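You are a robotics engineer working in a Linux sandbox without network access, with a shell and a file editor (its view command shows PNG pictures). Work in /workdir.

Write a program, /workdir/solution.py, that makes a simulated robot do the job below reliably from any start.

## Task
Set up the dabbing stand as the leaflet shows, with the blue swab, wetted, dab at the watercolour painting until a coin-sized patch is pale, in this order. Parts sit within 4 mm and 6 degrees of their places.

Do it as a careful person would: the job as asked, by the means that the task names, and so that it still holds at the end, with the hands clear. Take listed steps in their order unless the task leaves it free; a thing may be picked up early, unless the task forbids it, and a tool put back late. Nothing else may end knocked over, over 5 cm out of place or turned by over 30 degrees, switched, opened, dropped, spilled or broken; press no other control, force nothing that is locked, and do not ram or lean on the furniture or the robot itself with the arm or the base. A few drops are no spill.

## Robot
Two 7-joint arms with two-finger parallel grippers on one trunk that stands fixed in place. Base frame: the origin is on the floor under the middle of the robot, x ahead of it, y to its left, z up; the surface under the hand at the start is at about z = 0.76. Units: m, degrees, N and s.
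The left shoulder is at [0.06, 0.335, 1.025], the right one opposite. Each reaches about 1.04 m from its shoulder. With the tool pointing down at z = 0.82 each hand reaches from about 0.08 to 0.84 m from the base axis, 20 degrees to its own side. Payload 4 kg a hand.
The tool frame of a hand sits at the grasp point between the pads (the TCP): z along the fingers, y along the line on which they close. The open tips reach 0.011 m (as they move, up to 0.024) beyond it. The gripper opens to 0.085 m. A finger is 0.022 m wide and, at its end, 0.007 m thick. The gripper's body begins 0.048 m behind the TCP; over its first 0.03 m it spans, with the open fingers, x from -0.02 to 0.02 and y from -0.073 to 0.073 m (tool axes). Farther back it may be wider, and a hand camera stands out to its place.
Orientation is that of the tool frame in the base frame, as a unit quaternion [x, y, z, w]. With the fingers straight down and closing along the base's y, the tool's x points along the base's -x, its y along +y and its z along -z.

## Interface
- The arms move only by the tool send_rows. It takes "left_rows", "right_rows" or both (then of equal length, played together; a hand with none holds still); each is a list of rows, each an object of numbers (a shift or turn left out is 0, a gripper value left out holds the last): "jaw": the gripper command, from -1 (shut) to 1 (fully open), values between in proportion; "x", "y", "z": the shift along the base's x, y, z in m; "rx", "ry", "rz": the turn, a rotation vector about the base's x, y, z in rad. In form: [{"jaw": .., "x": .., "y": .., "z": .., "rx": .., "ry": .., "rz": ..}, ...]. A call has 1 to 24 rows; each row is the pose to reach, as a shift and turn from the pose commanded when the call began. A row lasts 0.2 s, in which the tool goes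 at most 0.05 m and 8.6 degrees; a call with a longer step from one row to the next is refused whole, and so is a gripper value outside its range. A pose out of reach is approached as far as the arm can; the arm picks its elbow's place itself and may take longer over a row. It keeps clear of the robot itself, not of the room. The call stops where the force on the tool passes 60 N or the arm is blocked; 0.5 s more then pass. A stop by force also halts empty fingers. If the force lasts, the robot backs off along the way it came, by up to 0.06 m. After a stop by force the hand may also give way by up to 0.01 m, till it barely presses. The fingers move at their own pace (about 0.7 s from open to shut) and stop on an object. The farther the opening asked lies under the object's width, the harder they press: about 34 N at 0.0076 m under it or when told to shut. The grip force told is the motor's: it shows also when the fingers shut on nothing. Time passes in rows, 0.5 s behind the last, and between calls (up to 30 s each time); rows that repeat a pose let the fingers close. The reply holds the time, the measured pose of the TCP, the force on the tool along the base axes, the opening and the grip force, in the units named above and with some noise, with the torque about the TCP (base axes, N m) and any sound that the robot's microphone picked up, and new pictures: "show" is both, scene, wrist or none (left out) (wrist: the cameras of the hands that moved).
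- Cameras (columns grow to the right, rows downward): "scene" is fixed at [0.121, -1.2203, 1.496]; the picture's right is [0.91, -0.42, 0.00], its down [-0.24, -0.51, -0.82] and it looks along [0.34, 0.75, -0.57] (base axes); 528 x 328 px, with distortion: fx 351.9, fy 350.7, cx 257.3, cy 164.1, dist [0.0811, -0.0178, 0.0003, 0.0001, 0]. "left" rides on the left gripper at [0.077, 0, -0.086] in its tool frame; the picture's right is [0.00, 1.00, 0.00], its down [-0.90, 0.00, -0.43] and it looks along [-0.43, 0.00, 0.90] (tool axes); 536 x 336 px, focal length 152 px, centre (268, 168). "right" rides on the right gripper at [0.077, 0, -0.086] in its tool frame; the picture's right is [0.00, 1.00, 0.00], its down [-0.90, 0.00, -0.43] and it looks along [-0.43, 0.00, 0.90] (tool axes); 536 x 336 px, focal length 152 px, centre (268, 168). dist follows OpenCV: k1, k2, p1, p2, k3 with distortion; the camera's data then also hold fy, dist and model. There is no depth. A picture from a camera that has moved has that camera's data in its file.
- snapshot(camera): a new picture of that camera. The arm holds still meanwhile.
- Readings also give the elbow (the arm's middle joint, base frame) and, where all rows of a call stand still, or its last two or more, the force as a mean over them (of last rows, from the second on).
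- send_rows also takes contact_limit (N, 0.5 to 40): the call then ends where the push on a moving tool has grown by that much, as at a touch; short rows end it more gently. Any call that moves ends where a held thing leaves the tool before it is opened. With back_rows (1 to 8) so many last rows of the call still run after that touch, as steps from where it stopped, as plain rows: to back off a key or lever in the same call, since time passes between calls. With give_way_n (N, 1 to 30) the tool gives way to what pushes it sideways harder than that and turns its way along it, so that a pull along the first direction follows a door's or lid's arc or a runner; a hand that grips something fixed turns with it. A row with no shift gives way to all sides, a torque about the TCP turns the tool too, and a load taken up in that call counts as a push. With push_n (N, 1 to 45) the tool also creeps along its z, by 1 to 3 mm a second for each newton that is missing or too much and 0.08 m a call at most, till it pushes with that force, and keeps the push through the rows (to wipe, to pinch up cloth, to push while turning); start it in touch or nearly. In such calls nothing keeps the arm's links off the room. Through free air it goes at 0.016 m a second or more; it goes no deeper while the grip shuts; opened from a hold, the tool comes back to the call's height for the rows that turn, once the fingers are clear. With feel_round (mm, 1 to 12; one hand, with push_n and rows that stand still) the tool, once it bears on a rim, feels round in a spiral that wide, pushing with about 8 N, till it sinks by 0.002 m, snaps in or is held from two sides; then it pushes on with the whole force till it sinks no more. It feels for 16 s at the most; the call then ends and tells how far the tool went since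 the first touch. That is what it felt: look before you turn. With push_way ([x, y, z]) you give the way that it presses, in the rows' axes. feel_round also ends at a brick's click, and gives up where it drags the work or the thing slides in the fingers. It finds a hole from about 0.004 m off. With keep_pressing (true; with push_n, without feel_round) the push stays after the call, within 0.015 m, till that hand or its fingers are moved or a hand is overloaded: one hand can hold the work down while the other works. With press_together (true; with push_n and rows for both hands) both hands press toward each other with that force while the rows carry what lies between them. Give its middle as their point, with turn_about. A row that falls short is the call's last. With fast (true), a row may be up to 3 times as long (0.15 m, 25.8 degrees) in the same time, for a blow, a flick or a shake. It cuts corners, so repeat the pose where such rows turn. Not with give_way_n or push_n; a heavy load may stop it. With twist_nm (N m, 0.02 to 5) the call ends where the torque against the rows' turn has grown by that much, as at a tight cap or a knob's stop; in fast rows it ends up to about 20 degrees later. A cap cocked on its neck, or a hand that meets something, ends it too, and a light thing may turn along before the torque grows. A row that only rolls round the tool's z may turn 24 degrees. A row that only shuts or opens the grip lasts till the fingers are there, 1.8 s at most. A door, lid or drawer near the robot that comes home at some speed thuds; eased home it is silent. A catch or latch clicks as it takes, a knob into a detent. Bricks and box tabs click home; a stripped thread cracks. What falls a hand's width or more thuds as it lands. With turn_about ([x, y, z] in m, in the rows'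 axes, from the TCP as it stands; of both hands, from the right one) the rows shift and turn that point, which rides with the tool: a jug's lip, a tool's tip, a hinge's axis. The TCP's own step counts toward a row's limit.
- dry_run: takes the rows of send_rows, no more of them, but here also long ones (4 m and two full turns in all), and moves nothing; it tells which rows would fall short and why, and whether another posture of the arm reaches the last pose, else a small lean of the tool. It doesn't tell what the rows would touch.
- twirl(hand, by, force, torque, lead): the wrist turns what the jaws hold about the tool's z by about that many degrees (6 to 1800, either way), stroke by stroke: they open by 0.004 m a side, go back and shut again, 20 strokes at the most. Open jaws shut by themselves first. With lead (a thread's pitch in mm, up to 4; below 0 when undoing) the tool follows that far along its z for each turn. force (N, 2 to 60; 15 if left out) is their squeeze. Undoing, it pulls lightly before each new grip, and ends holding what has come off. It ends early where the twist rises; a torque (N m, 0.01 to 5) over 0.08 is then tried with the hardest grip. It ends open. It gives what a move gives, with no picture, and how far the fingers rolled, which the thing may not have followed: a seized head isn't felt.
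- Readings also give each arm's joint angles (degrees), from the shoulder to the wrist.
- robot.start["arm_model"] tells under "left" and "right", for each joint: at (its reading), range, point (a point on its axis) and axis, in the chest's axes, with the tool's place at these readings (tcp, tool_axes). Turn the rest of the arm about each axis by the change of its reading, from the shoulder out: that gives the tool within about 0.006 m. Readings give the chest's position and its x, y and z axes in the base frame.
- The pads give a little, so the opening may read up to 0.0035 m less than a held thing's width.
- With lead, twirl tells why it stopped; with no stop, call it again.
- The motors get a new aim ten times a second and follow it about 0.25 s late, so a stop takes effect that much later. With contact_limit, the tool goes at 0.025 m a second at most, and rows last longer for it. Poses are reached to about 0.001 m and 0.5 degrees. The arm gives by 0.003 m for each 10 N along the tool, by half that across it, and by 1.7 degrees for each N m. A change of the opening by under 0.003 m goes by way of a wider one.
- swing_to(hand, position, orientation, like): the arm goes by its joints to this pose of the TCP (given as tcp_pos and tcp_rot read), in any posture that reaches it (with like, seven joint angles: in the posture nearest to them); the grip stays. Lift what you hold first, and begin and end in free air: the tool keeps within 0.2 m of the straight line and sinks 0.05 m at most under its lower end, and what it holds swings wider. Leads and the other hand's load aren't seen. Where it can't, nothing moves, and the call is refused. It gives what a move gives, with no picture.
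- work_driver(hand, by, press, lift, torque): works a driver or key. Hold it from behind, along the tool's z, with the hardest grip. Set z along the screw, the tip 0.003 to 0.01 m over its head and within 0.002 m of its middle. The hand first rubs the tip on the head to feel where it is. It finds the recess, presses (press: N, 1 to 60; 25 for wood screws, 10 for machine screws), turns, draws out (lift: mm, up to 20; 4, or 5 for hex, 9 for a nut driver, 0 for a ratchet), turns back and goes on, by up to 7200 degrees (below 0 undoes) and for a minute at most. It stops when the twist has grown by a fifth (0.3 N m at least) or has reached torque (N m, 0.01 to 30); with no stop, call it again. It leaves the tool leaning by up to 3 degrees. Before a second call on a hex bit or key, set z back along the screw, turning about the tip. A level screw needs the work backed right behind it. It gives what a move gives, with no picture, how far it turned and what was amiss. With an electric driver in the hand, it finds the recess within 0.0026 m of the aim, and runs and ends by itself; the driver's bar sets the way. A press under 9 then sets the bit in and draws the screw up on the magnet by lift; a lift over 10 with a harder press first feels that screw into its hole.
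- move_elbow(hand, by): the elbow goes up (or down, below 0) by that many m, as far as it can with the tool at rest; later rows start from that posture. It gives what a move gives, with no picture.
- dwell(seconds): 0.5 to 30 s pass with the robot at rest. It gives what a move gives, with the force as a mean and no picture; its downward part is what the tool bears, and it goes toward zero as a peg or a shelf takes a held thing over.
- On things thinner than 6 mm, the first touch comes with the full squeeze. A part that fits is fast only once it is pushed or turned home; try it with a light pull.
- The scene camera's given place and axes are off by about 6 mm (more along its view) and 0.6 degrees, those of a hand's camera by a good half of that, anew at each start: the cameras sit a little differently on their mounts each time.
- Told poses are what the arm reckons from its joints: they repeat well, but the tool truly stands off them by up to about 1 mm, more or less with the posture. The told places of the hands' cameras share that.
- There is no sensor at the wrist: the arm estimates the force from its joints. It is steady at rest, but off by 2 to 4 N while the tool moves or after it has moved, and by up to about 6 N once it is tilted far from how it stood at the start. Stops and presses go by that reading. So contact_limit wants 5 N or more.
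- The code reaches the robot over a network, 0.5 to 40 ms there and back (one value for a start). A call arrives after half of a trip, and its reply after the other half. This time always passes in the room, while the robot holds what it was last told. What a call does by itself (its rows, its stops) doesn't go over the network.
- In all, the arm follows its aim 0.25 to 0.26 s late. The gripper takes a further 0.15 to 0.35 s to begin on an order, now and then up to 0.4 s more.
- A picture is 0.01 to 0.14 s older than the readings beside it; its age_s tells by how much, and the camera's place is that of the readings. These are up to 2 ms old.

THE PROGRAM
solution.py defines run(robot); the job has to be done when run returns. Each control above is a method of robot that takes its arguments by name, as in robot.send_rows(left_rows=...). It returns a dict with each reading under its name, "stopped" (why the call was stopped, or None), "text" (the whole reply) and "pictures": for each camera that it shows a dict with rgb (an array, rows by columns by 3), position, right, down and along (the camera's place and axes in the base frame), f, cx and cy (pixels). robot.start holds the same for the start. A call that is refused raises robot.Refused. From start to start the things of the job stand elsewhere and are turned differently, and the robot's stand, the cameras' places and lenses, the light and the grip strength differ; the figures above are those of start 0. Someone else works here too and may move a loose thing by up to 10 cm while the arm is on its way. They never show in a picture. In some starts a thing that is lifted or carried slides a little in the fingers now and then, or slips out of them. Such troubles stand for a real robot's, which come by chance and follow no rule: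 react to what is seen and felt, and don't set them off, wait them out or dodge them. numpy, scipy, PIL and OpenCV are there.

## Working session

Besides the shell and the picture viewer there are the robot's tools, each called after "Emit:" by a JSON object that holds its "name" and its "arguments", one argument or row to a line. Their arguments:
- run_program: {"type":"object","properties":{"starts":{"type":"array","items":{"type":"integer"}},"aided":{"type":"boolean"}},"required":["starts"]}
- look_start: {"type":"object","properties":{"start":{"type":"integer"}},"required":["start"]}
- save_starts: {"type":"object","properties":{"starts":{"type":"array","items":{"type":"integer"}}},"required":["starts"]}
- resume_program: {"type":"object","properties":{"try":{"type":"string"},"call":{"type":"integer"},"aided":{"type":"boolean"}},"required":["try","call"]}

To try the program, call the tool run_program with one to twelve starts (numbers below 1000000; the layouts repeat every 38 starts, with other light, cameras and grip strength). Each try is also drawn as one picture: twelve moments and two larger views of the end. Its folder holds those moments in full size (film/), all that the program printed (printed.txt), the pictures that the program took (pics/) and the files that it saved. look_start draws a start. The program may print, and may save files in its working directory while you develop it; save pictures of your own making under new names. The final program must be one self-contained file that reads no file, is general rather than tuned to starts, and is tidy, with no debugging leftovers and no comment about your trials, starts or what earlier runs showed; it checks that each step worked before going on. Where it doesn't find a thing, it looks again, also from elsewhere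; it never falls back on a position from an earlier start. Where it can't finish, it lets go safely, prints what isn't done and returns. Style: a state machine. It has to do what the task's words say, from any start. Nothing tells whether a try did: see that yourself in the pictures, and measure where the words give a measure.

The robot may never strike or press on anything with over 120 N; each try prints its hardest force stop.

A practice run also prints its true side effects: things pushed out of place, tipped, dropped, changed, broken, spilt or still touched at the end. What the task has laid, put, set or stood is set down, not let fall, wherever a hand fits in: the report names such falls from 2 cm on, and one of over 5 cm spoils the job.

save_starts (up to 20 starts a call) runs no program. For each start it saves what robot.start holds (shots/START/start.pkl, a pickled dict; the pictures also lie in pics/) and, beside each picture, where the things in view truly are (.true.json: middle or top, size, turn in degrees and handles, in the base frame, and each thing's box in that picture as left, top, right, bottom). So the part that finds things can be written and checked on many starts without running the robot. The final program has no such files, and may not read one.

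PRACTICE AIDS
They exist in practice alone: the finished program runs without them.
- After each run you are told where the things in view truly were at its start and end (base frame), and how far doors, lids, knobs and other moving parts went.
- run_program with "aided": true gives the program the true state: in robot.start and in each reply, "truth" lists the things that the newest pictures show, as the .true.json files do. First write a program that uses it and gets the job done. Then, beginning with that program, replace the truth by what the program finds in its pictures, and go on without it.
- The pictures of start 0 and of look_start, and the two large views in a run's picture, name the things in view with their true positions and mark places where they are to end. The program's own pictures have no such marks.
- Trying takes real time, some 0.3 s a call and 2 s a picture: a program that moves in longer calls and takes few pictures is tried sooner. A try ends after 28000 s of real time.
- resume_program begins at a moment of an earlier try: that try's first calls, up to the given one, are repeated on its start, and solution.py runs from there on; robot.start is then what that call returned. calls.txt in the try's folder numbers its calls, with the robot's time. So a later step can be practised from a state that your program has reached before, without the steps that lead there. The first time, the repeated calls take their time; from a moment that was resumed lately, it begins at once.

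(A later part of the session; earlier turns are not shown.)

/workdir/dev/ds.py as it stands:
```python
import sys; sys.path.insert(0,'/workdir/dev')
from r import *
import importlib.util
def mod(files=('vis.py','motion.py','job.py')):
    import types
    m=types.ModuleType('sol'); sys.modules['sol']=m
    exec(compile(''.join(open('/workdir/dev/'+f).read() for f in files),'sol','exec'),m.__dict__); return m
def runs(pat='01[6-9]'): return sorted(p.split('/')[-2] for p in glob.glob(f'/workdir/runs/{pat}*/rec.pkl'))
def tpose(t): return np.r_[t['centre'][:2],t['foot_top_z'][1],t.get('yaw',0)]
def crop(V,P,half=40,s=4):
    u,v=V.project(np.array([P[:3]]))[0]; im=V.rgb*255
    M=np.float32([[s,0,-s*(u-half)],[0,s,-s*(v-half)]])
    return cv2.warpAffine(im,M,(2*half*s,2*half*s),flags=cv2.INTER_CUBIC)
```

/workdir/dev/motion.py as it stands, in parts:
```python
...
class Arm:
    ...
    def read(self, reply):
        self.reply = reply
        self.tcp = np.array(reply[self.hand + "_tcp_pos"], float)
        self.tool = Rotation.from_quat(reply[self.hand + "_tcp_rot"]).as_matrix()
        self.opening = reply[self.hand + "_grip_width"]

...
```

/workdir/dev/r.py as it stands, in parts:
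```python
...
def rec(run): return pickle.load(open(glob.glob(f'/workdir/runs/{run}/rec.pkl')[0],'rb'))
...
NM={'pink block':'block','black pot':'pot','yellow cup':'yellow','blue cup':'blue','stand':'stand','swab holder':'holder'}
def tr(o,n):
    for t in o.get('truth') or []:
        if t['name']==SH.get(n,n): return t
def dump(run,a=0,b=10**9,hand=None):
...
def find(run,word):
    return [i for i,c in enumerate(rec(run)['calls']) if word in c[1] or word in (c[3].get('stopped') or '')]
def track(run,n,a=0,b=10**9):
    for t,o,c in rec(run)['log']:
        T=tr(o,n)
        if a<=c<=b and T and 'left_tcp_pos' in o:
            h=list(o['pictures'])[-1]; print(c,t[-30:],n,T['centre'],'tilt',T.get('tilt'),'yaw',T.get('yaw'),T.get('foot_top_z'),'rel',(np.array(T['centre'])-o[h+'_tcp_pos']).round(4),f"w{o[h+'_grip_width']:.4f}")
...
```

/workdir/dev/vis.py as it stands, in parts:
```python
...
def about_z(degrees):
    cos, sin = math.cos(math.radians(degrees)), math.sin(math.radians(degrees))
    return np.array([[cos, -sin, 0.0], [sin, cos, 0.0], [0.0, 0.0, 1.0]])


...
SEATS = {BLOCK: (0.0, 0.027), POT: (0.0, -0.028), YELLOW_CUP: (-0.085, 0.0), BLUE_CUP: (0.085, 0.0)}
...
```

```bash
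cd /workdir/dev; python3 - <<'E'
from r import *
run='023_start13'
f=find(run,'seat_part'); print(f)
a=[i for i in f if i-1 not in f][2]
dump(run,a-6,a+30)
track(run,'yellow',a-3,a+60)
E
```

```text
[38, 39, 40, 41, 42, 43, 44, 55, 56, 57, 58, 59, 60, 61, 72, 73, 74, 75, 76, 77, 78]
66 130s pick_part/look r [ 0.398  -0.0838  0.9294] y4 t0.2 w0.0464 F [-1. -1. -0.]   
      fit <genexpr> yellow cup 1 [ 0.359  -0.0873  0.8035] 0.0 m1.00 v1.00 err [-0.0152 -0.3335 -0.5184] 21.0
67 dry _run_code/pick_part/plan_grasp/can_pass every row is in reach
68 132s pick_part/look r [ 0.3589 -0.0874  0.8534] y-15 t0.2 w0.0724 F [ 0.  0. -1.]   
      fit pick_part yellow cup 2 [ 0.3591 -0.0872  0.803 ] 0.0 m1.00 v1.00 err [ 0.0623 -0.2353 -1.0237] 21.0
69 134s pick_part/close_on/go r [ 0.3586 -0.0868  0.8292] y-15 t0.2 w0.0724 F [-1. -2.  0.]   
70 136s pick_part/close_on/go r [ 0.3592 -0.0877  0.7963] y-15 t0.2 w0.0724 F [-1. -1.  0.] {'contact_limit': 10}  
      fit close_on yellow cup 1 [ 0.3593 -0.0875  0.803 ] 0.0 m0.91 v1.00 err [ 0.3024 -0.5036 -1.0239] 21.0
71 138s pick_part/close_on/grip r [ 0.3592 -0.0878  0.7965] y-15 t0.2 w0.0516 F [-1. -1. -0.] {'contact_limit': 40}  
72 140s seat_part/go r [ 0.3594 -0.0876  0.8728] y-15 t0.2 w0.0516 F [ 0. -2. -2.]   
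73 142s seat_part/look r [ 0.4868 -0.0164  0.8728] y-30 t0.4 w0.0508 F [-1. -2.  0.]   
      fit fit_stand stand 1 [ 0.4864 -0.1018  0.784 ] 270.5 m1.00 v0.42 err [-0.6385  0.1952  0.    ] 0.5
74 143s seat_part/lower_into/go r [ 0.4853 -0.0173  0.8614] y-30 t0.3 w0.0508 F [ 0. -0. -1.]   
75 145s seat_part/lower_into/go r [ 0.4857 -0.0167  0.8314] y-30 t0.3 w0.0508 F [-0. -1. -2.] {'contact_limit': 8}  
76 148s seat_part/lower_into/go r [ 0.4866 -0.0172  0.8165] y-29 t0.1 w0.0508 F [-0. -1.  0.] {'contact_limit': 7} 10 (right hand): the force on the tool changed by as much as was asked; the commanded pose now lies on the row's line, as far along as  
77 149s seat_part/grip r [ 0.4866 -0.0172  0.8165] y-30 t0.1 w0.0640 F [ 0. -2. -0.] {'contact_limit': 40}  
78 151s seat_part/look r [ 0.4863 -0.017   0.8717] y-30 t0.1 w0.0645 F [-1. -1.  1.]   
      fit sits yellow cup 1 [ 0.4912 -0.0179  0.816 ] 270.5 m0.68 v1.00 err [ 3.205  -0.8663 -8.9977] -59.5
79 152s use/go_home/withdraw/go r [ 0.4862 -0.0172  0.8906] y-30 t0.2 w0.0645 F [-1.  0. -1.]   
80 154s use/go_home/withdraw/go r [ 0.4861 -0.0172  0.9506] y-30 t0.2 w0.0645 F [ 0. -1. -2.]   
81 156s use/go_home/withdraw/go r [ 0.3994 -0.2196  1.1006] y-0 t0.2 w0.0645 F [-1. -2. -0.]   
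82 156s pick_part/use/go_home r [ 0.4004 -0.2201  1.1004] y-0 t0.2 w0.0645 F [-1. -0. -1.]   
83 159s pick_part/look r [ 0.5256 -0.0157  0.9295] y2 t0.0 w0.0640 F [-1. -2. -0.]   
      fit <genexpr> yellow cup 1 [ 0.4936 -0.0172  0.8045] 0.0 m0.98 v1.00 err [  5.6335  -0.2299 -20.4741] 30.0
84 dry _run_code/pick_part/plan_grasp/can_pass every row is in reach
85 161s pick_part/look r [ 0.4938 -0.0173  0.8546] y-15 t0.3 w0.0724 F [-0. -1. -2.]   
      fit pick_part yellow cup 2 [ 0.4907 -0.0175  0.8193] 0.0 m0.52 v1.00 err [ 2.6649 -0.4664 -5.6788] 30.0
86 163s pick_part/look r [ 0.5332 -0.0162  0.9302] y1 t0.3 w0.0724 F [-1. -1. -2.]   
      fit <genexpr> yellow cup 1 [ 0.4931 -0.0172  0.8044] 0.0 m1.00 v1.00 err [  5.1174  -0.2334 -20.627 ] 30.0
87 dry _run_code/pick_part/plan_grasp/can_pass every row is in reach
88 164s pick_part/look r [ 0.4927 -0.0176  0.8547] y-15 t0.2 w0.0724 F [-0. -1. -1.]   
      fit pick_part yellow cup 2 [ 0.4913 -0.0174  0.8157] 0.0 m0.66 v1.00 err [ 3.2803 -0.3961 -9.2996] 30.0
89 166s pick_part/close_on/go r [ 0.4919 -0.0173  0.8416] y-15 t0.0 w0.0721 F [ 0. -2.  0.]   
90 168s pick_part/close_on/go r [ 0.4905 -0.018   0.8088] y-15 t0.0 w0.0724 F [-1. -2. -0.] {'contact_limit': 10}  
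      fit close_on yellow cup 1 [ 0.4934 -0.0182  0.8157] 0.0 m0.29 v1.00 err [ 5.4359 -1.1541 -9.3057] 30.0
91 170s pick_part/close_on/go r [ 0.4912 -0.0175  0.8763] y-15 t0.2 w0.0724 F [-1. -2. -1.]   
92 171s pick_part/look r [ 0.5311 -0.0169  0.9301] y1 t0.4 w0.0724 F [-1. -0. -0.]   
      fit <genexpr> yellow cup 1 [ 0.4934 -0.0169  0.8044] 0.0 m1.00 v1.00 err [  5.3501   0.139  -20.5984] 30.0
93 dry _run_code/pick_part/plan_grasp/can_pass every row is in reach
94 173s pick_part/look r [ 0.4933 -0.017   0.8545] y-15 t0.1 w0.0721 F [-0. -3.  1.]   
      fit pick_part yellow cup 2 [ 0.4909 -0.0173  0.8185] 0.0 m0.57 v1.00 err [ 2.904  -0.3327 -6.4608] 30.0
95 175s pick_part/look r [ 0.5335 -0.0162  0.9302] y1 t0.3 w0.0724 F [-1. -2. -1.]   
      fit <genexpr> yellow cup 1 [ 0.4929 -0.017   0.8044] 0.0 m1.00 v1.00 err [  4.9364  -0.01   -20.6486] 30.0
96 dry _run_code/pick_part/plan_grasp/can_pass every row is in reach
97 177s pick_part/look r [ 0.4931 -0.0171  0.8543] y-15 t0.2 w0.0721 F [-1. -1.  0.]   
      fit pick_part yellow cup 2 [ 0.4909 -0.0173  0.8169] 0.0 m0.68 v1.00 err [ 2.897  -0.2827 -8.0914] 30.0
98 178s pick_part/close_on/go r [ 0.4906 -0.017   0.8432] y-15 t0.2 w0.0724 F [-1. -1. -0.]   
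99 180s pick_part/close_on/go r [ 0.4909 -0.0177  0.8103] y-15 t0.2 w0.0721 F [-1. -0.  0.] {'contact_limit': 10}  
      fit close_on yellow cup 1 [ 0.4917 -0.0175  0.8169] 0.0 m0.30 v1.00 err [ 3.6842 -0.5048 -8.0979] 30.0
100 181s pick_part/close_on/go r [ 0.4909 -0.0172  0.8774] y-15 t0.1 w0.0724 F [-0. -2. -1.]   
101 183s use/go_home/withdraw/go r [ 0.4914 -0.0177  0.8899] y-15 t0.2 w0.0724 F [-2. -2. -1.]   
102 184s use/go_home/withdraw/go r [ 0.491  -0.0169  0.9504] y-15 t0.1 w0.0724 F [ 1. -1. -1.]   
70 run_code/pick_part/close_on/go yellow [0.359, -0.087, 0.782] tilt 0 yaw -21.0 [0.76, 0.804] rel [-0.0002  0.0007 -0.0143] w0.0724
71 n_code/pick_part/close_on/grip yellow [0.359, -0.088, 0.782] tilt 0 yaw -21.0 [0.76, 0.804] rel [-0.0002 -0.0002 -0.0145] w0.0516
73 _main/_run_code/seat_part/look yellow [0.486, -0.016, 0.858] tilt 0 yaw -30.0 [0.836, 0.88] rel [-0.0008  0.0004 -0.0148] w0.0508
75 n_code/seat_part/lower_into/go yellow [0.485, -0.016, 0.817] tilt 0 yaw -30.0 [0.794, 0.839] rel [-0.0007  0.0007 -0.0144] w0.0508
78 _main/_run_code/seat_part/look yellow [0.488, -0.017, 0.798] tilt 9 yaw -30.0 [0.771, 0.825] rel [ 0.0017  0.     -0.0737] w0.0645
83 _main/_run_code/pick_part/look yellow [0.488, -0.017, 0.798] tilt 9 yaw -30.0 [0.771, 0.825] rel [-0.0376 -0.0013 -0.1315] w0.0640
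85 _main/_run_code/pick_part/look yellow [0.488, -0.017, 0.798] tilt 9 yaw -30.0 [0.771, 0.825] rel [-0.0058  0.0003 -0.0566] w0.0724
86 _main/_run_code/pick_part/look yellow [0.488, -0.017, 0.798] tilt 9 yaw -30.0 [0.771, 0.825] rel [-0.0452 -0.0008 -0.1322] w0.0724
88 _main/_run_code/pick_part/look yellow [0.488, -0.017, 0.798] tilt 9 yaw -30.0 [0.771, 0.825] rel [-0.0047  0.0006 -0.0567] w0.0724
90 run_code/pick_part/close_on/go yellow [0.488, -0.017, 0.798] tilt 9 yaw -30.0 [0.771, 0.825] rel [-0.0025  0.001  -0.0108] w0.0724
92 _main/_run_code/pick_part/look yellow [0.488, -0.017, 0.798] tilt 9 yaw -30.0 [0.771, 0.825] rel [-0.0431 -0.0001 -0.1321] w0.0724
94 _main/_run_code/pick_part/look yellow [0.488, -0.017, 0.798] tilt 9 yaw -30.0 [0.771, 0.825] rel [-0.0053  0.     -0.0565] w0.0721
95 _main/_run_code/pick_part/look yellow [0.488, -0.017, 0.798] tilt 9 yaw -30.0 [0.771, 0.825] rel [-0.0455 -0.0008 -0.1322] w0.0724
97 _main/_run_code/pick_part/look yellow [0.488, -0.017, 0.798] tilt 9 yaw -30.0 [0.771, 0.825] rel [-0.0051  0.0001 -0.0563] w0.0721
99 run_code/pick_part/close_on/go yellow [0.488, -0.017, 0.798] tilt 9 yaw -30.0 [0.771, 0.825] rel [-0.0029  0.0007 -0.0123] w0.0721
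105 n_code/pick_part/look_for/look yellow [0.488, -0.017, 0.798] tilt 9 yaw -30.0 [0.771, 0.825] rel [ 0.0287  0.0231 -0.2619] w0.0724
109 n_code/pick_part/look_for/look yellow [0.488, -0.017, 0.798] tilt 9 yaw -30.0 [0.771, 0.825] rel [ 0.0288 -0.0566 -0.2619] w0.0853
113 n_code/pick_part/look_for/look yellow [0.488, -0.017, 0.798] tilt 9 yaw -30.0 [0.771, 0.825] rel [ 0.1481  0.4036 -0.2818] w0.0724
117 n_code/pick_part/look_for/look yellow [0.488, -0.017, 0.798] tilt 9 yaw -30.0 [0.771, 0.825] rel [ 0.1483 -0.4374 -0.2821] w0.0853
121 _main/_run_code/pick_part/look yellow [0.488, -0.017, 0.798] tilt 9 yaw -30.0 [0.771, 0.825] rel [-0.0541  0.0284 -0.1311] w0.0724
123 _main/_run_code/pick_part/look yellow [0.488, -0.017, 0.798] tilt 9 yaw -30.0 [0.771, 0.825] rel [-0.0046 -0.0019 -0.0566] w0.0724
125 run_code/pick_part/close_on/go yellow [0.488, -0.017, 0.798] tilt 9 yaw -30.0 [0.771, 0.825] rel [-0.0036  0.     -0.0129] w0.0721
127 _main/_run_code/pick_part/look yellow [0.488, -0.017, 0.798] tilt 9 yaw -30.0 [0.771, 0.825] rel [-0.0431 -0.0008 -0.1317] w0.0721
129 _main/_run_code/pick_part/look yellow [0.488, -0.017, 0.798] tilt 9 yaw -30.0 [0.771, 0.825] rel [-0.0052 -0.0003 -0.0566] w0.0721
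131 run_code/pick_part/close_on/go yellow [0.488, -0.017, 0.798] tilt 9 yaw -30.0 [0.771, 0.825] rel [-0.0025  0.0001 -0.0131] w0.0721
```

```bash
cd /workdir/dev; cat > t32.py <<'E'
from ds import *
S=mod()
H={'pink block':.028,'black pot':.04,'yellow cup':.044,'blue cup':.044}
import sys
for run in sum((runs(p) for p in sys.argv[1:]),[]):
    R=rec(run); C=R['calls']; pics={c:o for t,o,c in R['log']}
    for c,fn,name,nv,pose,m,v in R['fits']:
        if fn!='sits' or 'seat_part' not in C[c][1]: continue
        k=c-2; L=[]
        while 'lower_into' in C[k][1]: L.append(k); k-=1
        L=L[::-1]; o=pics[c]; h=list(o['pictures'])[-1]; T=tr(o,NM[name]); 
        pc=[i for i in L if i in pics]
        if not pc or not T: continue
        o0=pics[pc[0]]; T0=tr(o0,NM[name]); St=tr(o0,'stand'); St2=tr(o,'stand')
        if not T0 or not St or not St2: continue
        rel=T0['centre'][2]-o0[h+'_tcp_pos'][2]; zs=[(C[i][3][h+'_tcp_pos'][2]+rel-H[name]/2-0.772)*1000 for i in L[2:]]
        part=[p for p in S.SEATS if p.name==name][0]
        seat=np.array(St['centre'][:2])+S.about_z(St['yaw'])[:2,:2]@S.SEATS[part]
        fin=np.array(T['centre'][:2])
        print(run,c,name[:6],h[0],'off',((np.array(T0['centre'][:2])-seat)*1000).round(1),'z',np.round(zs,1),'F' if any('feel_round' in C[i][2] for i in L) else ' ','->tilt',T['tilt'],'foot',T['foot_top_z'][0],'standmove',((np.array(St2['centre'])-St['centre'])[:2]*1000).round(0),f'm{m:.2f}')
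E
python3 t32.py 019 023
```

```text
019_start10 44 pink b r off [-0.1 -0.1] z [0.5]   ->tilt 0 foot 0.772 standmove [0. 0.] m1.00
019_start10 61 black  r off [0.  0.6] z [-0.3]   ->tilt 0 foot 0.772 standmove [0. 0.] m0.68
019_start10 90 yellow r off [0.2 0.1] z [-0.5]   ->tilt 0 foot 0.772 standmove [0. 0.] m1.00
019_start10 108 blue c l off [-1.2 -0.1] z [-0.2]   ->tilt 0 foot 0.772 standmove [0. 0.] m0.95
019_start11 43 pink b l off [ 0. -0.] z [0.1]   ->tilt 0 foot 0.772 standmove [0. 0.] m1.00
019_start11 62 black  l off [2. 0.] z [ 7.6  7.7 -0.2] F ->tilt 0 foot 0.772 standmove [0. 0.] m0.60
019_start12 44 pink b r off [ 0.6 -1. ] z [0.]   ->tilt 0 foot 0.772 standmove [0. 0.] m1.00
019_start12 61 black  r off [-0.3  0.9] z [-0.]   ->tilt 0 foot 0.772 standmove [0. 0.] m0.82
019_start12 78 yellow r off [-0.3 -1.4] z [-0.3]   ->tilt 0 foot 0.772 standmove [0. 0.] m0.96
019_start12 96 blue c l off [ 0.3 -0.6] z [0.3]   ->tilt 0 foot 0.772 standmove [0. 0.] m0.95
019_start13 44 pink b r off [0. 0.] z [0.2]   ->tilt 0 foot 0.772 standmove [0. 0.] m1.00
019_start13 61 black  r off [-1.  0.] z [-0.2]   ->tilt 0 foot 0.772 standmove [0. 0.] m0.70
019_start13 78 yellow r off [-1. -0.] z [0.4]   ->tilt 0 foot 0.772 standmove [0. 0.] m1.00
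019_start13 95 blue c r off [1. 0.] z [0.1]   ->tilt 0 foot 0.772 standmove [0. 0.] m0.98
019_start15 44 pink b r off [0.  0.6] z [0.1]   ->tilt 0 foot 0.772 standmove [0. 0.] m0.97
019_start15 68 black  r off [-0.   0.5] z [0.2]   ->tilt 0 foot 0.772 standmove [0. 0.] m0.78
019_start15 85 yellow r off [-0.6  0.1] z [0.3]   ->tilt 0 foot 0.772 standmove [0. 0.] m1.00
019_start15 103 blue c l off [-1.4  0.9] z [0.4]   ->tilt 0 foot 0.772 standmove [0. 0.] m0.91
019_start16 44 pink b r off [0.6 0.4] z [0.2]   ->tilt 0 foot 0.772 standmove [0. 0.] m1.00
019_start16 61 black  r off [-0.6 -0.2] z [-0.1]   ->tilt 0 foot 0.772 standmove [0. 0.] m0.75
019_start16 78 yellow r off [-1.3 -1.1] z [0.2]   ->tilt 0 foot 0.772 standmove [0. 0.] m0.98
019_start16 95 blue c r off [ 0.3 -0.9] z [-0.1]   ->tilt 0 foot 0.772 standmove [0. 0.] m0.98
019_start3 44 pink b r off [ 0.1 -0. ] z [0.2]   ->tilt 0 foot 0.772 standmove [0. 0.] m1.00
019_start3 61 black  r off [-0. -1.] z [0.4]   ->tilt 0 foot 0.772 standmove [0. 0.] m0.70
019_start3 78 yellow r off [-0.9  0. ] z [0.2]   ->tilt 0 foot 0.772 standmove [0. 0.] m1.00
019_start3 96 blue c l off [-0.1 -0. ] z [-0.2]   ->tilt 0 foot 0.772 standmove [0. 0.] m1.00
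019_start3 114 blue c r off [-0.1 -1. ] z [-0.6]   ->tilt 0 foot 0.772 standmove [0. 0.] m0.82
019_start3 131 blue c r off [-0.1 -1. ] z [-0.2]   ->tilt 0 foot 0.772 standmove [0. 0.] m0.88
019_start3 148 blue c r off [-1.1 -0. ] z [0.4]   ->tilt 0 foot 0.772 standmove [0. 0.] m0.86
019_start3 165 blue c r off [-0.1 -0. ] z [-0.2]   ->tilt 0 foot 0.772 standmove [0. 0.] m0.84
019_start3 182 blue c r off [-0.1 -1. ] z [-0.2]   ->tilt 0 foot 0.772 standmove [0. 0.] m0.82
019_start7 44 pink b r off [ 0.  -0.1] z [0.4]   ->tilt 0 foot 0.772 standmove [0. 0.] m1.00
019_start7 68 black  r off [-0.  0.] z [0.1]   ->tilt 0 foot 0.772 standmove [0. 0.] m0.80
019_start7 85 yellow r off [ 0.  -0.9] z [-0.3]   ->tilt 0 foot 0.772 standmove [0. 0.] m1.00
019_start7 102 blue c r off [ 1.  -0.1] z [-0.1]   ->tilt 0 foot 0.772 standmove [0. 0.] m0.80
023_start10 44 pink b r off [-0.1 -0.1] z [0.4]   ->tilt 0 foot 0.772 standmove [0. 0.] m1.00
023_start10 61 black  r off [ 0.  -0.4] z [-0.4]   ->tilt 0 foot 0.772 standmove [0. 0.] m1.00
023_start10 78 yellow r off [0.2 0.1] z [0.]   ->tilt 0 foot 0.772 standmove [0. 0.] m1.00
023_start10 96 blue c l off [-0.2 -0.1] z [0.1]   ->tilt 0 foot 0.772 standmove [0. 0.] m0.82
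023_start13 44 pink b r off [0. 1.] z [0.5]   ->tilt 0 foot 0.772 standmove [0. 0.] m0.97
023_start13 61 black  r off [0. 0.] z [0.]   ->tilt 0 foot 0.772 standmove [0. 0.] m0.95
023_start13 78 yellow r off [-2.  1.] z [8.1]   ->tilt 9 foot 0.771 standmove [0. 0.] m0.68
023_start15 44 pink b r off [ 0.  -0.4] z [0.2]   ->tilt 0 foot 0.772 standmove [0. 0.] m1.00
023_start15 68 black  r off [-1.   0.5] z [-0.5]   ->tilt 0 foot 0.772 standmove [0. 0.] m1.00
023_start15 85 yellow r off [-0.6  0.1] z [-0.1]   ->tilt 0 foot 0.772 standmove [0. 0.] m1.00
023_start15 103 blue c l off [-1.4  0.9] z [-0.1]   ->tilt 0 foot 0.772 standmove [0. 0.] m0.96
023_start16 50 pink b r off [-0.4  0.4] z [1.2]   ->tilt 0 foot 0.772 standmove [0. 0.] m1.00
023_start16 67 black  r off [ 0.4 -0.2] z [0.5]   ->tilt 0 foot 0.772 standmove [0. 0.] m0.97
023_start16 84 yellow r off [-2.3 -1.1] z [-0.]   ->tilt 0 foot 0.772 standmove [0. 0.] m1.00
023_start16 101 blue c r off [ 1.3 -0.9] z [-0.]   ->tilt 0 foot 0.772 standmove [0. 0.] m0.93
023_start21 44 pink b r off [0.5 0.2] z [-0.2]   ->tilt 0 foot 0.772 standmove [0. 0.] m1.00
023_start21 63 black  r off [ 0.5 -0.3] z [ 7.1  7.  -0.1] F ->tilt 0 foot 0.772 standmove [-3. -2.] m0.93
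023_start21 80 black  r off [-0.6  0.1] z [0.3]   ->tilt 0 foot 0.772 standmove [0. 0.] m0.97
023_start21 97 yellow r off [ 1.2 -0.3] z [0.2]   ->tilt 0 foot 0.772 standmove [0. 0.] m1.00
023_start21 115 blue c l off [-0.2 -0.7] z [0.4]   ->tilt 0 foot 0.772 standmove [0. 0.] m0.95
023_start3 44 pink b r off [ 0.1 -1. ] z [0.3]   ->tilt 0 foot 0.772 standmove [0. 0.] m0.94
023_start3 61 black  r off [-0. -1.] z [-0.3]   ->tilt 0 foot 0.772 standmove [0. 0.] m1.00
023_start3 78 yellow r off [0.1 0. ] z [0.5]   ->tilt 0 foot 0.772 standmove [0. 0.] m0.98
023_start3 96 blue c l off [-1.1 -1. ] z [0.2]   ->tilt 0 foot 0.772 standmove [0. 0.] m1.00
```

```bash
cd /workdir/dev; python3 - <<'E'
from r import *
run='023_start10'
f=find(run,'left the tool'); print(f)
a=f[0]
dump(run,a-4,a+82)
track(run,'swab',a-6,a+90)
E
```

```text
[250, 318]
246 dry _run_code/wet_swab/carry_swab/can_pass every row is in reach
247 487s wet_swab/carry_swab/go l [ 0.3124 -0.1707  0.8971] y-53 t34.9 w0.0023 F [-2.  2. -2.]   
      fit wet_swab blue cup 1 [ 0.3207 -0.1793  0.8159] 238.9 m1.00 v1.00 err [ 0.6973 -0.2641 -0.0763] 79.9
248 489s wet_swab l [ 0.313  -0.1704  0.8978] y-53 t35.1 w0.0023 F [-1. -0. -3.]   
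249 dry _run_code/dab/carry_swab/can_pass every row is in reach
250 492s dab/carry_swab/go l [ 0.7203 -0.071   0.8969] y-22 t34.3 w0.0000 F [-2. -0. -2.]  13 (left hand): the held thing left the tool; the commanded pose is now the measured one 
251 493s decide l [ 0.7194 -0.0723  0.8974] y-22 t34.5 w0.0000 F [-2. -1. -1.] {'contact_limit': 40}  
252 494s find_swab/use/withdraw/go l [ 0.7194 -0.0726  0.951 ] y-22 t34.5 w0.0000 F [-2. -0. -3.]   
253 499s find_swab/use/withdraw/go l [0.3302 0.5782 1.0212] y70 t0.4 w0.0000 F [-0. -2. -1.]   
254 502s use/go_home/withdraw/go r [ 0.3994 -0.2199  1.0994] y0 t0.3 w0.0645 F [-0. -2.  1.]   
255 503s recover_swab/find_swab/use/go_home r [ 0.4    -0.2194  1.1003] y0 t0.2 w0.0645 F [-1. -1.  0.]   
256 506s recover_swab/find_swab/look_at/look r [ 0.7299 -0.0765  0.8791] y-9 t25.0 w0.0853 F [-2. -2. -1.]   
257 509s recover_swab/find_swab/look_at/look r [0.7248 0.05   0.8794] y25 t24.9 w0.0853 F [ 1. -2. -2.]   
258 511s recover_swab/find_swab/look_at/look r [0.6665 0.065  0.8804] y-15 t25.1 w0.0853 F [-0. -1. -2.]   
259 514s recover_swab/find_swab/look_at/look r [0.6701 0.0049 0.8798] y-55 t24.9 w0.0853 F [-0. -1. -2.]   
260 519s recover_swab/find_swab/look_at/look r [ 0.7998 -0.0345  0.88  ] y-9 t25.2 w0.0853 F [ 1. -2. -3.]   
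261 521s recover_swab/find_swab/look_at/look r [0.7857 0.0617 0.8799] y24 t24.8 w0.0853 F [ 2. -3. -2.]   
262 524s recover_swab/find_swab/look_at/look r [0.6936 0.0526 0.8804] y-16 t25.1 w0.0853 F [-1. -2. -1.]   
263 526s recover_swab/find_swab/look_at/look r [ 0.6842 -0.0182  0.8797] y-56 t25.2 w0.0853 F [-2.  0. -2.]   
264 531s recover_swab/find_swab/look_at/look r [0.7382 0.0228 0.8798] y-2 t25.0 w0.0853 F [-1. -1. -2.]   
265 534s recover_swab/find_swab/look_at/look r [0.7913 0.0092 0.8793] y20 t25.0 w0.0853 F [-0. -2. -1.]   
266 536s recover_swab/find_swab/look_at/look r [0.7139 0.0167 0.8799] y-20 t25.1 w0.0853 F [-0. -1. -2.]   
267 538s recover_swab/find_swab/look_at/look r [ 0.6999 -0.0531  0.8801] y-60 t25.0 w0.0853 F [ 0. -2. -4.]   
268 544s recover_swab/find_swab/look_at/look r [ 0.6476 -0.0188  0.8803] y-2 t25.1 w0.0853 F [-0. -0. -1.]   
269 546s recover_swab/find_swab/look_at/look r [ 0.597  -0.128   0.8801] y16 t24.9 w0.0853 F [ 0. -1. -0.]   
270 548s recover_swab/find_swab/look_at/look r [ 0.5429 -0.1035  0.8799] y-24 t25.0 w0.0853 F [-1. -1. -2.]   
271 551s recover_swab/find_swab/look_at/look r [ 0.5977 -0.1277  0.8797] y-64 t24.9 w0.0853 F [-2. -0. -2.]   
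272 554s plan_swab_grasp/use/withdraw/go r [ 0.5974 -0.128   0.8904] y-64 t24.9 w0.0853 F [ 0. -0. -4.]   
273 555s plan_swab_grasp/use/withdraw/go r [ 0.5978 -0.1279  0.9508] y-64 t24.9 w0.0853 F [ 0. -1. -2.]   
274 558s plan_swab_grasp/use/withdraw/go r [ 0.3298 -0.5802  1.0197] y-70 t0.2 w0.0853 F [ 0. -0.  1.]   
275 562s use/go_home/withdraw/go l [0.3998 0.218  1.1012] y0 t0.3 w0.0000 F [-0. -0. -0.]   
276 563s ver_swab/plan_swab_grasp/use/go_home l [0.4006 0.2196 1.1002] y0 t0.2 w0.0000 F [-1. -0. -2.]   
277 dry _run_code/recover_swab/plan_swab_grasp/can_pass every row is in reach
278 569s recover_swab/look l [ 0.5625 -0.1084  0.9499] y149 t0.2 w0.0605 F [-0.  1. -1.]   
279 573s recover_swab/look l [ 0.5904 -0.1324  0.85  ] y149 t54.8 w0.0605 F [-4.  1. -1.]   
280 576s recover_swab/close_on_swab/go l [ 0.5903 -0.1323  0.8047] y149 t54.8 w0.0204 F [-3.  1. -1.] {'contact_limit': 8}  
281 578s recover_swab/close_on_swab/go l [ 0.5903 -0.1321  0.7841] y149 t54.9 w0.0204 F [-3.  1. -1.] {'contact_limit': 6} 9 (left hand): the force on the tool changed by as much as was asked; the commanded pose now lies on the row's line, as far along as th 
282 580s recover_swab/close_on_swab/grip l [ 0.5896 -0.1323  0.7842] y149 t55.0 w0.0027 F [-3.  0. -3.] {'contact_limit': 40}  
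283 582s recover_swab/go l [ 0.5893 -0.1326  0.85  ] y149 t55.0 w0.0027 F [-3. -0. -3.]   
284 587s recover_swab/go l [ 0.5616 -0.1084  0.9498] y149 t0.3 w0.0023 F [-0. -1. -0.]   
285 592s recover_swab/go_home/withdraw/go l [0.3994 0.2201 1.0999] y0 t0.2 w0.0023 F [ 0. -1. -2.]   
286 593s recover_swab/go_home l [0.4005 0.2192 1.1003] y-0 t0.2 w0.0023 F [-0. -0. -1.]   
287 594s decide l [0.4005 0.2194 1.1002] y-0 t0.2 w0.0023 F [-0.  1. -1.] {'contact_limit': 40}  
288 595s use/go_home/withdraw/go l [0.4005 0.2194 1.1002] y-0 t0.2 w0.0023 F [-1.  0. -1.]   
289 595s stand_swab/use/go_home l [0.4005 0.2194 1.1002] y-0 t0.2 w0.0023 F [-1. -1. -1.]   Traceback (most recent call last):
  File "<stdin>", line 5, in <module>
  File "/workdir/dev/r.py", line 24, in dump
    M=Rotation.from_quat(o[h+'_tcp_rot']).as_matrix()
                         ~^^^^^^^^^^^^^^
KeyError: 'right_tcp_rot'
```

```bash
cd /workdir/dev; python3 - <<'E'
s=open('r.py').read()
s=s.replace("        M=Rotation.from_quat","        if h+'_tcp_rot' not in o: print(i,n); continue\n        M=Rotation.from_quat")
open('r.py','w').write(s)
E
python3 - <<'E'
from r import *
run='023_start10'
dump(run,296,352)
track(run,'swab',244,345)
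for i in (340,341,342,343): print(i,rec(run)['calls'][i][3].get('left_joint angles'))
E
```

```text
296 606s stand_swab/go l [0.4617 0.2772 0.8641] y48 t35.1 w0.0199 F [-1. -1. -1.]   
297 607s use/go_home/withdraw/go l [0.4619 0.2777 0.8893] y48 t35.1 w0.0199 F [-2. -2. -3.]   
298 608s use/go_home/withdraw/go l [0.4622 0.2777 0.9499] y48 t35.1 w0.0199 F [-3.  0. -2.]   
299 611s use/go_home/withdraw/go l [0.4006 0.2199 1.0998] y0 t0.2 w0.0199 F [ 0. -1. -2.]   
300 613s recover_swab/find_swab/use/go_home l [0.3999 0.2199 1.0998] y-0 t0.1 w0.0199 F [ 0. -1. -2.]   
301 615s recover_swab/find_swab/look_at/look l [0.5001 0.3182 0.8795] y28 t25.1 w0.0853 F [-2. -2. -0.]   
302 618s recover_swab/find_swab/look_at/look l [0.5106 0.3259 0.8798] y4 t25.2 w0.0853 F [-2. -1. -3.]   
303 620s recover_swab/find_swab/look_at/look l [0.4682 0.2843 0.8797] y44 t25.0 w0.0853 F [-1. -1. -0.]   
304 622s recover_swab/find_swab/look_at/look l [0.5111 0.3257 0.8793] y84 t24.9 w0.0853 F [-0. -2. -1.]   
305 626s use/go_home/withdraw/go l [0.5109 0.3258 0.8898] y84 t25.0 w0.0853 F [-1. -4. -1.]   
306 627s use/go_home/withdraw/go l [0.5107 0.3262 0.9499] y84 t25.0 w0.0853 F [-1. -2. -2.]   
307 630s use/go_home/withdraw/go l [0.4001 0.2201 1.0997] y-0 t0.4 w0.0853 F [ 0. -1. -1.]   
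308 632s ver_swab/plan_swab_grasp/use/go_home l [0.4002 0.2206 1.0994] y-0 t0.2 w0.0853 F [ 1. -1. -1.]   
309 dry _run_code/recover_swab/plan_swab_grasp/can_pass every row is in reach
310 637s recover_swab/look l [0.5041 0.3084 0.9501] y113 t23.3 w0.0605 F [-0. -1.  0.]   
311 639s recover_swab/look l [0.5033 0.3088 0.8869] y113 t35.0 w0.0605 F [-0. -2.  0.]   
312 642s recover_swab/close_on_swab/go l [0.5032 0.3081 0.8421] y113 t35.0 w0.0204 F [ 0. -3.  1.] {'contact_limit': 8}  
313 644s recover_swab/close_on_swab/go l [0.5032 0.3084 0.812 ] y113 t35.0 w0.0204 F [ 0. -3. -0.] {'contact_limit': 6}  
314 646s recover_swab/close_on_swab/grip l [0.5032 0.3084 0.812 ] y113 t35.0 w0.0023 F [ 0. -3. -0.] {'contact_limit': 40}  
315 648s recover_swab/go l [0.5033 0.3084 0.8868] y113 t35.0 w0.0023 F [-0. -3. -1.]   
316 651s recover_swab/go l [0.5038 0.3086 0.9498] y113 t0.1 w0.0023 F [-0. -1. -1.]   
317 655s recover_swab/go_home/withdraw/go l [0.3996 0.2205 1.1002] y-0 t0.3 w0.0000 F [-1. -1. -2.]   
318 656s recover_swab/go_home l [0.3997 0.2205 1.1   ] y0 t0.3 w0.0000 F [-0. -1. -2.]  and): the held thing left the tool; the commanded pose is now the measured one 
319 657s decide l [0.3997 0.2205 1.1   ] y0 t0.3 w0.0000 F [-0. -1. -2.] {'contact_limit': 40}  
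320 658s use/go_home/withdraw/go l [0.3997 0.2205 1.1   ] y0 t0.3 w0.0000 F [-0. -1. -2.]   
321 658s recover_swab/find_swab/use/go_home l [0.3997 0.2205 1.1   ] y0 t0.3 w0.0000 F [ 0. -1. -3.]   
322 661s recover_swab/find_swab/look_at/look l [0.4104 0.2208 0.8791] y12 t24.8 w0.0848 F [-1. -1. -1.]   
323 663s recover_swab/find_swab/look_at/look l [0.4394 0.2026 0.8796] y-14 t25.1 w0.0848 F [-2. -1. -1.]   
324 666s recover_swab/find_swab/look_at/look l [0.3847 0.1766 0.8797] y26 t25.1 w0.0848 F [-2. -1. -2.]   
325 668s recover_swab/find_swab/look_at/look l [0.4393 0.2031 0.8793] y66 t24.9 w0.0848 F [ 1. -2. -1.]   
326 672s use/go_home/withdraw/go l [0.4391 0.2026 0.8895] y66 t24.9 w0.0848 F [-2. -3. -0.]   
327 673s use/go_home/withdraw/go l [0.4386 0.2021 0.9505] y66 t24.9 w0.0848 F [-1. -1. -2.]   
328 676s use/go_home/withdraw/go l [0.4006 0.2202 1.0999] y-0 t0.1 w0.0848 F [ 0. -3. -1.]   
329 678s ver_swab/plan_swab_grasp/use/go_home l [0.4001 0.2204 1.0995] y-0 t0.2 w0.0848 F [-1. -1.  0.]   
330 dry _run_code/recover_swab/plan_swab_grasp/can_pass left hand would fall short: row 4, 5, 6 (row 4: joint 6 at its end (1 is at the shoulder); short by 0.0 m and 
331 dry _run_code/recover_swab/plan_swab_grasp/can_pass left hand would fall short: row 4, 5 (row 4: joint 6 at its end (1 is at the shoulder); short by 0.0 m and 8.0
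332 dry _run_code/recover_swab/plan_swab_grasp/can_pass left hand would fall short: row 4, 5, 6 (row 4: joint 6, 7 at its end (1 is at the shoulder); short by 0.0 m a
333 dry _run_code/recover_swab/plan_swab_grasp/can_pass left hand would fall short: row 4, 5 (row 4: joint 6 at its end (1 is at the shoulder); short by 0.0 m and 7.0
334 dry _run_code/recover_swab/plan_swab_grasp/can_pass left hand would fall short: row 4 (row 4: joint 6 at its end (1 is at the shoulder); short by 0.0 m and 5.0 de
335 dry _run_code/recover_swab/plan_swab_grasp/can_pass left hand would fall short: row 4, 5, 6 (row 4: joint 6, 7 at its end (1 is at the shoulder); short by 0.001 m
336 dry _run_code/recover_swab/plan_swab_grasp/can_pass every row is in reach
337 682s recover_swab/look l [0.4643 0.2072 0.9486] y12 t52.9 w0.0601 F [ 2.  2. -1.]   
338 685s use/go_home/withdraw/go l [0.4    0.2201 1.0997] y-0 t0.1 w0.0601 F [ 0. -1. -1.]   
339 688s recover_swab/find_swab/use/go_home l [0.4    0.2205 1.0996] y-0 t0.1 w0.0601 F [-0. -0. -1.]   
340 690s recover_swab/find_swab/look_at/look l [0.4107 0.2199 0.88  ] y12 t25.1 w0.0848 F [-1. -1. -2.]   
341 693s recover_swab/find_swab/look_at/look l [0.4378 0.2037 0.8796] y-14 t25.1 w0.0848 F [-2. -1. -2.]   
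342 695s recover_swab/find_swab/look_at/look l [0.3837 0.1776 0.8796] y26 t24.7 w0.0848 F [-1. -1. -0.]   
343 698s recover_swab/find_swab/look_at/look l [0.4375 0.2041 0.88  ] y66 t24.8 w0.0848 F [-2. -3. -1.]   
344 701s use/go_home/withdraw/go l [0.4371 0.2037 0.8901] y66 t24.8 w0.0848 F [-1. -2. -1.]   
345 703s use/go_home/withdraw/go l [0.4373 0.2037 0.9495] y66 t24.8 w0.0848 F [-1. -3. -1.]   
346 706s use/go_home/withdraw/go l [0.4001 0.2202 1.0996] y-0 t0.0 w0.0848 F [ 0. -2. -2.]   
347 708s ver_swab/plan_swab_grasp/use/go_home l [0.4002 0.2204 1.0996] y0 t0.3 w0.0848 F [ 0. -1. -1.]   
348 dry _run_code/recover_swab/plan_swab_grasp/can_pass left hand would fall short: row 4, 5, 6 (row 4: joint 6 at its end (1 is at the shoulder); short by 0.0 m and 
349 dry _run_code/recover_swab/plan_swab_grasp/can_pass left hand would fall short: row 4, 5 (row 4: joint 6 at its end (1 is at the shoulder); short by 0.0 m and 8.0
350 dry _run_code/recover_swab/plan_swab_grasp/can_pass left hand would fall short: row 4, 5, 6 (row 4: joint 6, 7 at its end (1 is at the shoulder); short by 0.0 m a
351 dry _run_code/recover_swab/plan_swab_grasp/can_pass left hand would fall short: row 4, 5 (row 4: joint 6 at its end (1 is at the shoulder); short by 0.0 m and 7.0
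352 dry _run_code/recover_swab/plan_swab_grasp/can_pass left hand would fall short: row 4 (row 4: joint 6 at its end (1 is at the shoulder); short by 0.0 m and 5.0 de
244 un_code/wet_swab/carry_swab/go swab [0.408, -0.034, 0.883] tilt 1 yaw -157.0 [0.846, 0.92] rel [ 0.0084 -0.0066 -0.0154] w0.0023
247 un_code/wet_swab/carry_swab/go swab [0.319, -0.179, 0.882] tilt 1 yaw -173.0 [0.845, 0.919] rel [ 0.0066 -0.0083 -0.0151] w0.0023
256 er_swab/find_swab/look_at/look swab [0.602, -0.139, 0.763] tilt 89 yaw -125.0 [0.759, 0.767] rel [-0.1279 -0.0625 -0.1161] w0.0853
257 er_swab/find_swab/look_at/look swab [0.602, -0.139, 0.763] tilt 89 yaw -125.0 [0.759, 0.767] rel [-0.1228 -0.189  -0.1164] w0.0853
258 er_swab/find_swab/look_at/look swab [0.602, -0.139, 0.763] tilt 89 yaw -125.0 [0.759, 0.767] rel [-0.0645 -0.204  -0.1174] w0.0853
259 er_swab/find_swab/look_at/look swab [0.602, -0.139, 0.763] tilt 89 yaw -125.0 [0.759, 0.767] rel [-0.0681 -0.1439 -0.1168] w0.0853
260 er_swab/find_swab/look_at/look swab [0.602, -0.139, 0.763] tilt 89 yaw -125.0 [0.759, 0.767] rel [-0.1978 -0.1045 -0.117 ] w0.0853
261 er_swab/find_swab/look_at/look swab [0.602, -0.139, 0.763] tilt 89 yaw -125.0 [0.759, 0.767] rel [-0.1837 -0.2007 -0.1169] w0.0853
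262 er_swab/find_swab/look_at/look swab [0.602, -0.139, 0.763] tilt 89 yaw -125.0 [0.759, 0.767] rel [-0.0916 -0.1916 -0.1174] w0.0853
263 er_swab/find_swab/look_at/look swab [0.602, -0.139, 0.763] tilt 89 yaw -125.0 [0.759, 0.767] rel [-0.0822 -0.1208 -0.1167] w0.0853
264 er_swab/find_swab/look_at/look swab [0.602, -0.139, 0.763] tilt 89 yaw -125.0 [0.759, 0.767] rel [-0.1362 -0.1618 -0.1168] w0.0853
265 er_swab/find_swab/look_at/look swab [0.602, -0.139, 0.763] tilt 89 yaw -125.0 [0.759, 0.767] rel [-0.1893 -0.1482 -0.1163] w0.0853
266 er_swab/find_swab/look_at/look swab [0.602, -0.139, 0.763] tilt 89 yaw -125.0 [0.759, 0.767] rel [-0.1119 -0.1557 -0.1169] w0.0853
267 er_swab/find_swab/look_at/look swab [0.602, -0.139, 0.763] tilt 89 yaw -125.0 [0.759, 0.767] rel [-0.0979 -0.0859 -0.1171] w0.0853
268 er_swab/find_swab/look_at/look swab [0.602, -0.139, 0.763] tilt 89 yaw -125.0 [0.759, 0.767] rel [-0.0456 -0.1202 -0.1173] w0.0853
269 er_swab/find_swab/look_at/look swab [0.602, -0.139, 0.763] tilt 89 yaw -125.0 [0.759, 0.767] rel [ 0.005  -0.011  -0.1171] w0.0853
270 er_swab/find_swab/look_at/look swab [0.602, -0.139, 0.763] tilt 89 yaw -125.0 [0.759, 0.767] rel [ 0.0591 -0.0355 -0.1169] w0.0853
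271 er_swab/find_swab/look_at/look swab [0.602, -0.139, 0.763] tilt 89 yaw -125.0 [0.759, 0.767] rel [ 0.0043 -0.0113 -0.1167] w0.0853
279 in/_run_code/recover_swab/look swab [0.602, -0.139, 0.763] tilt 89 yaw -125.0 [0.759, 0.767] rel [ 0.0116 -0.0066 -0.087 ] w0.0605
301 er_swab/find_swab/look_at/look swab [0.499, 0.319, 0.797] tilt 180 yaw 170.0 [0.76, 0.834] rel [-0.0011  0.0008 -0.0825] w0.0853
302 er_swab/find_swab/look_at/look swab [0.499, 0.319, 0.797] tilt 180 yaw 170.0 [0.76, 0.834] rel [-0.0116 -0.0069 -0.0828] w0.0853
303 er_swab/find_swab/look_at/look swab [0.499, 0.319, 0.797] tilt 180 yaw 170.0 [0.76, 0.834] rel [ 0.0308  0.0347 -0.0827] w0.0853
304 er_swab/find_swab/look_at/look swab [0.499, 0.319, 0.797] tilt 180 yaw 170.0 [0.76, 0.834] rel [-0.0121 -0.0067 -0.0823] w0.0853
311 in/_run_code/recover_swab/look swab [0.499, 0.319, 0.797] tilt 180 yaw 170.0 [0.76, 0.834] rel [-0.0043  0.0102 -0.0899] w0.0605
322 er_swab/find_swab/look_at/look swab [0.448, 0.203, 0.768] tilt 90 yaw -98.0 [0.766, 0.771] rel [ 0.0376 -0.0178 -0.1111] w0.0848
323 er_swab/find_swab/look_at/look swab [0.448, 0.203, 0.768] tilt 90 yaw -98.0 [0.766, 0.771] rel [ 0.0086  0.0004 -0.1116] w0.0848
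324 er_swab/find_swab/look_at/look swab [0.448, 0.203, 0.768] tilt 90 yaw -98.0 [0.766, 0.771] rel [ 0.0633  0.0264 -0.1117] w0.0848
325 er_swab/find_swab/look_at/look swab [0.448, 0.203, 0.768] tilt 90 yaw -98.0 [0.766, 0.771] rel [ 0.0087 -0.0001 -0.1113] w0.0848
337 in/_run_code/recover_swab/look swab [0.448, 0.203, 0.768] tilt 90 yaw -98.0 [0.766, 0.771] rel [-0.0163 -0.0042 -0.1806] w0.0601
340 er_swab/find_swab/look_at/look swab [0.448, 0.203, 0.768] tilt 90 yaw -98.0 [0.766, 0.771] rel [ 0.0373 -0.0169 -0.112 ] w0.0848
341 er_swab/find_swab/look_at/look swab [0.448, 0.203, 0.768] tilt 90 yaw -98.0 [0.766, 0.771] rel [ 0.0102 -0.0007 -0.1116] w0.0848
342 er_swab/find_swab/look_at/look swab [0.448, 0.203, 0.768] tilt 90 yaw -98.0 [0.766, 0.771] rel [ 0.0643  0.0254 -0.1116] w0.0848
343 er_swab/find_swab/look_at/look swab [0.448, 0.203, 0.768] tilt 90 yaw -98.0 [0.766, 0.771] rel [ 0.0105 -0.0011 -0.112 ] w0.0848
340 [-6.9, 21.4, -48.1, 134.4, 72.9, 36.2, 68.0]
341 [-20.1, 23.4, -51.5, 133.3, 77.8, 23.3, 98.0]
342 [8.8, 24.7, -46.6, 129.2, 63.3, 48.2, 52.1]
343 [10.6, 33.9, -38.0, 109.5, 49.4, 64.3, 37.8]
```

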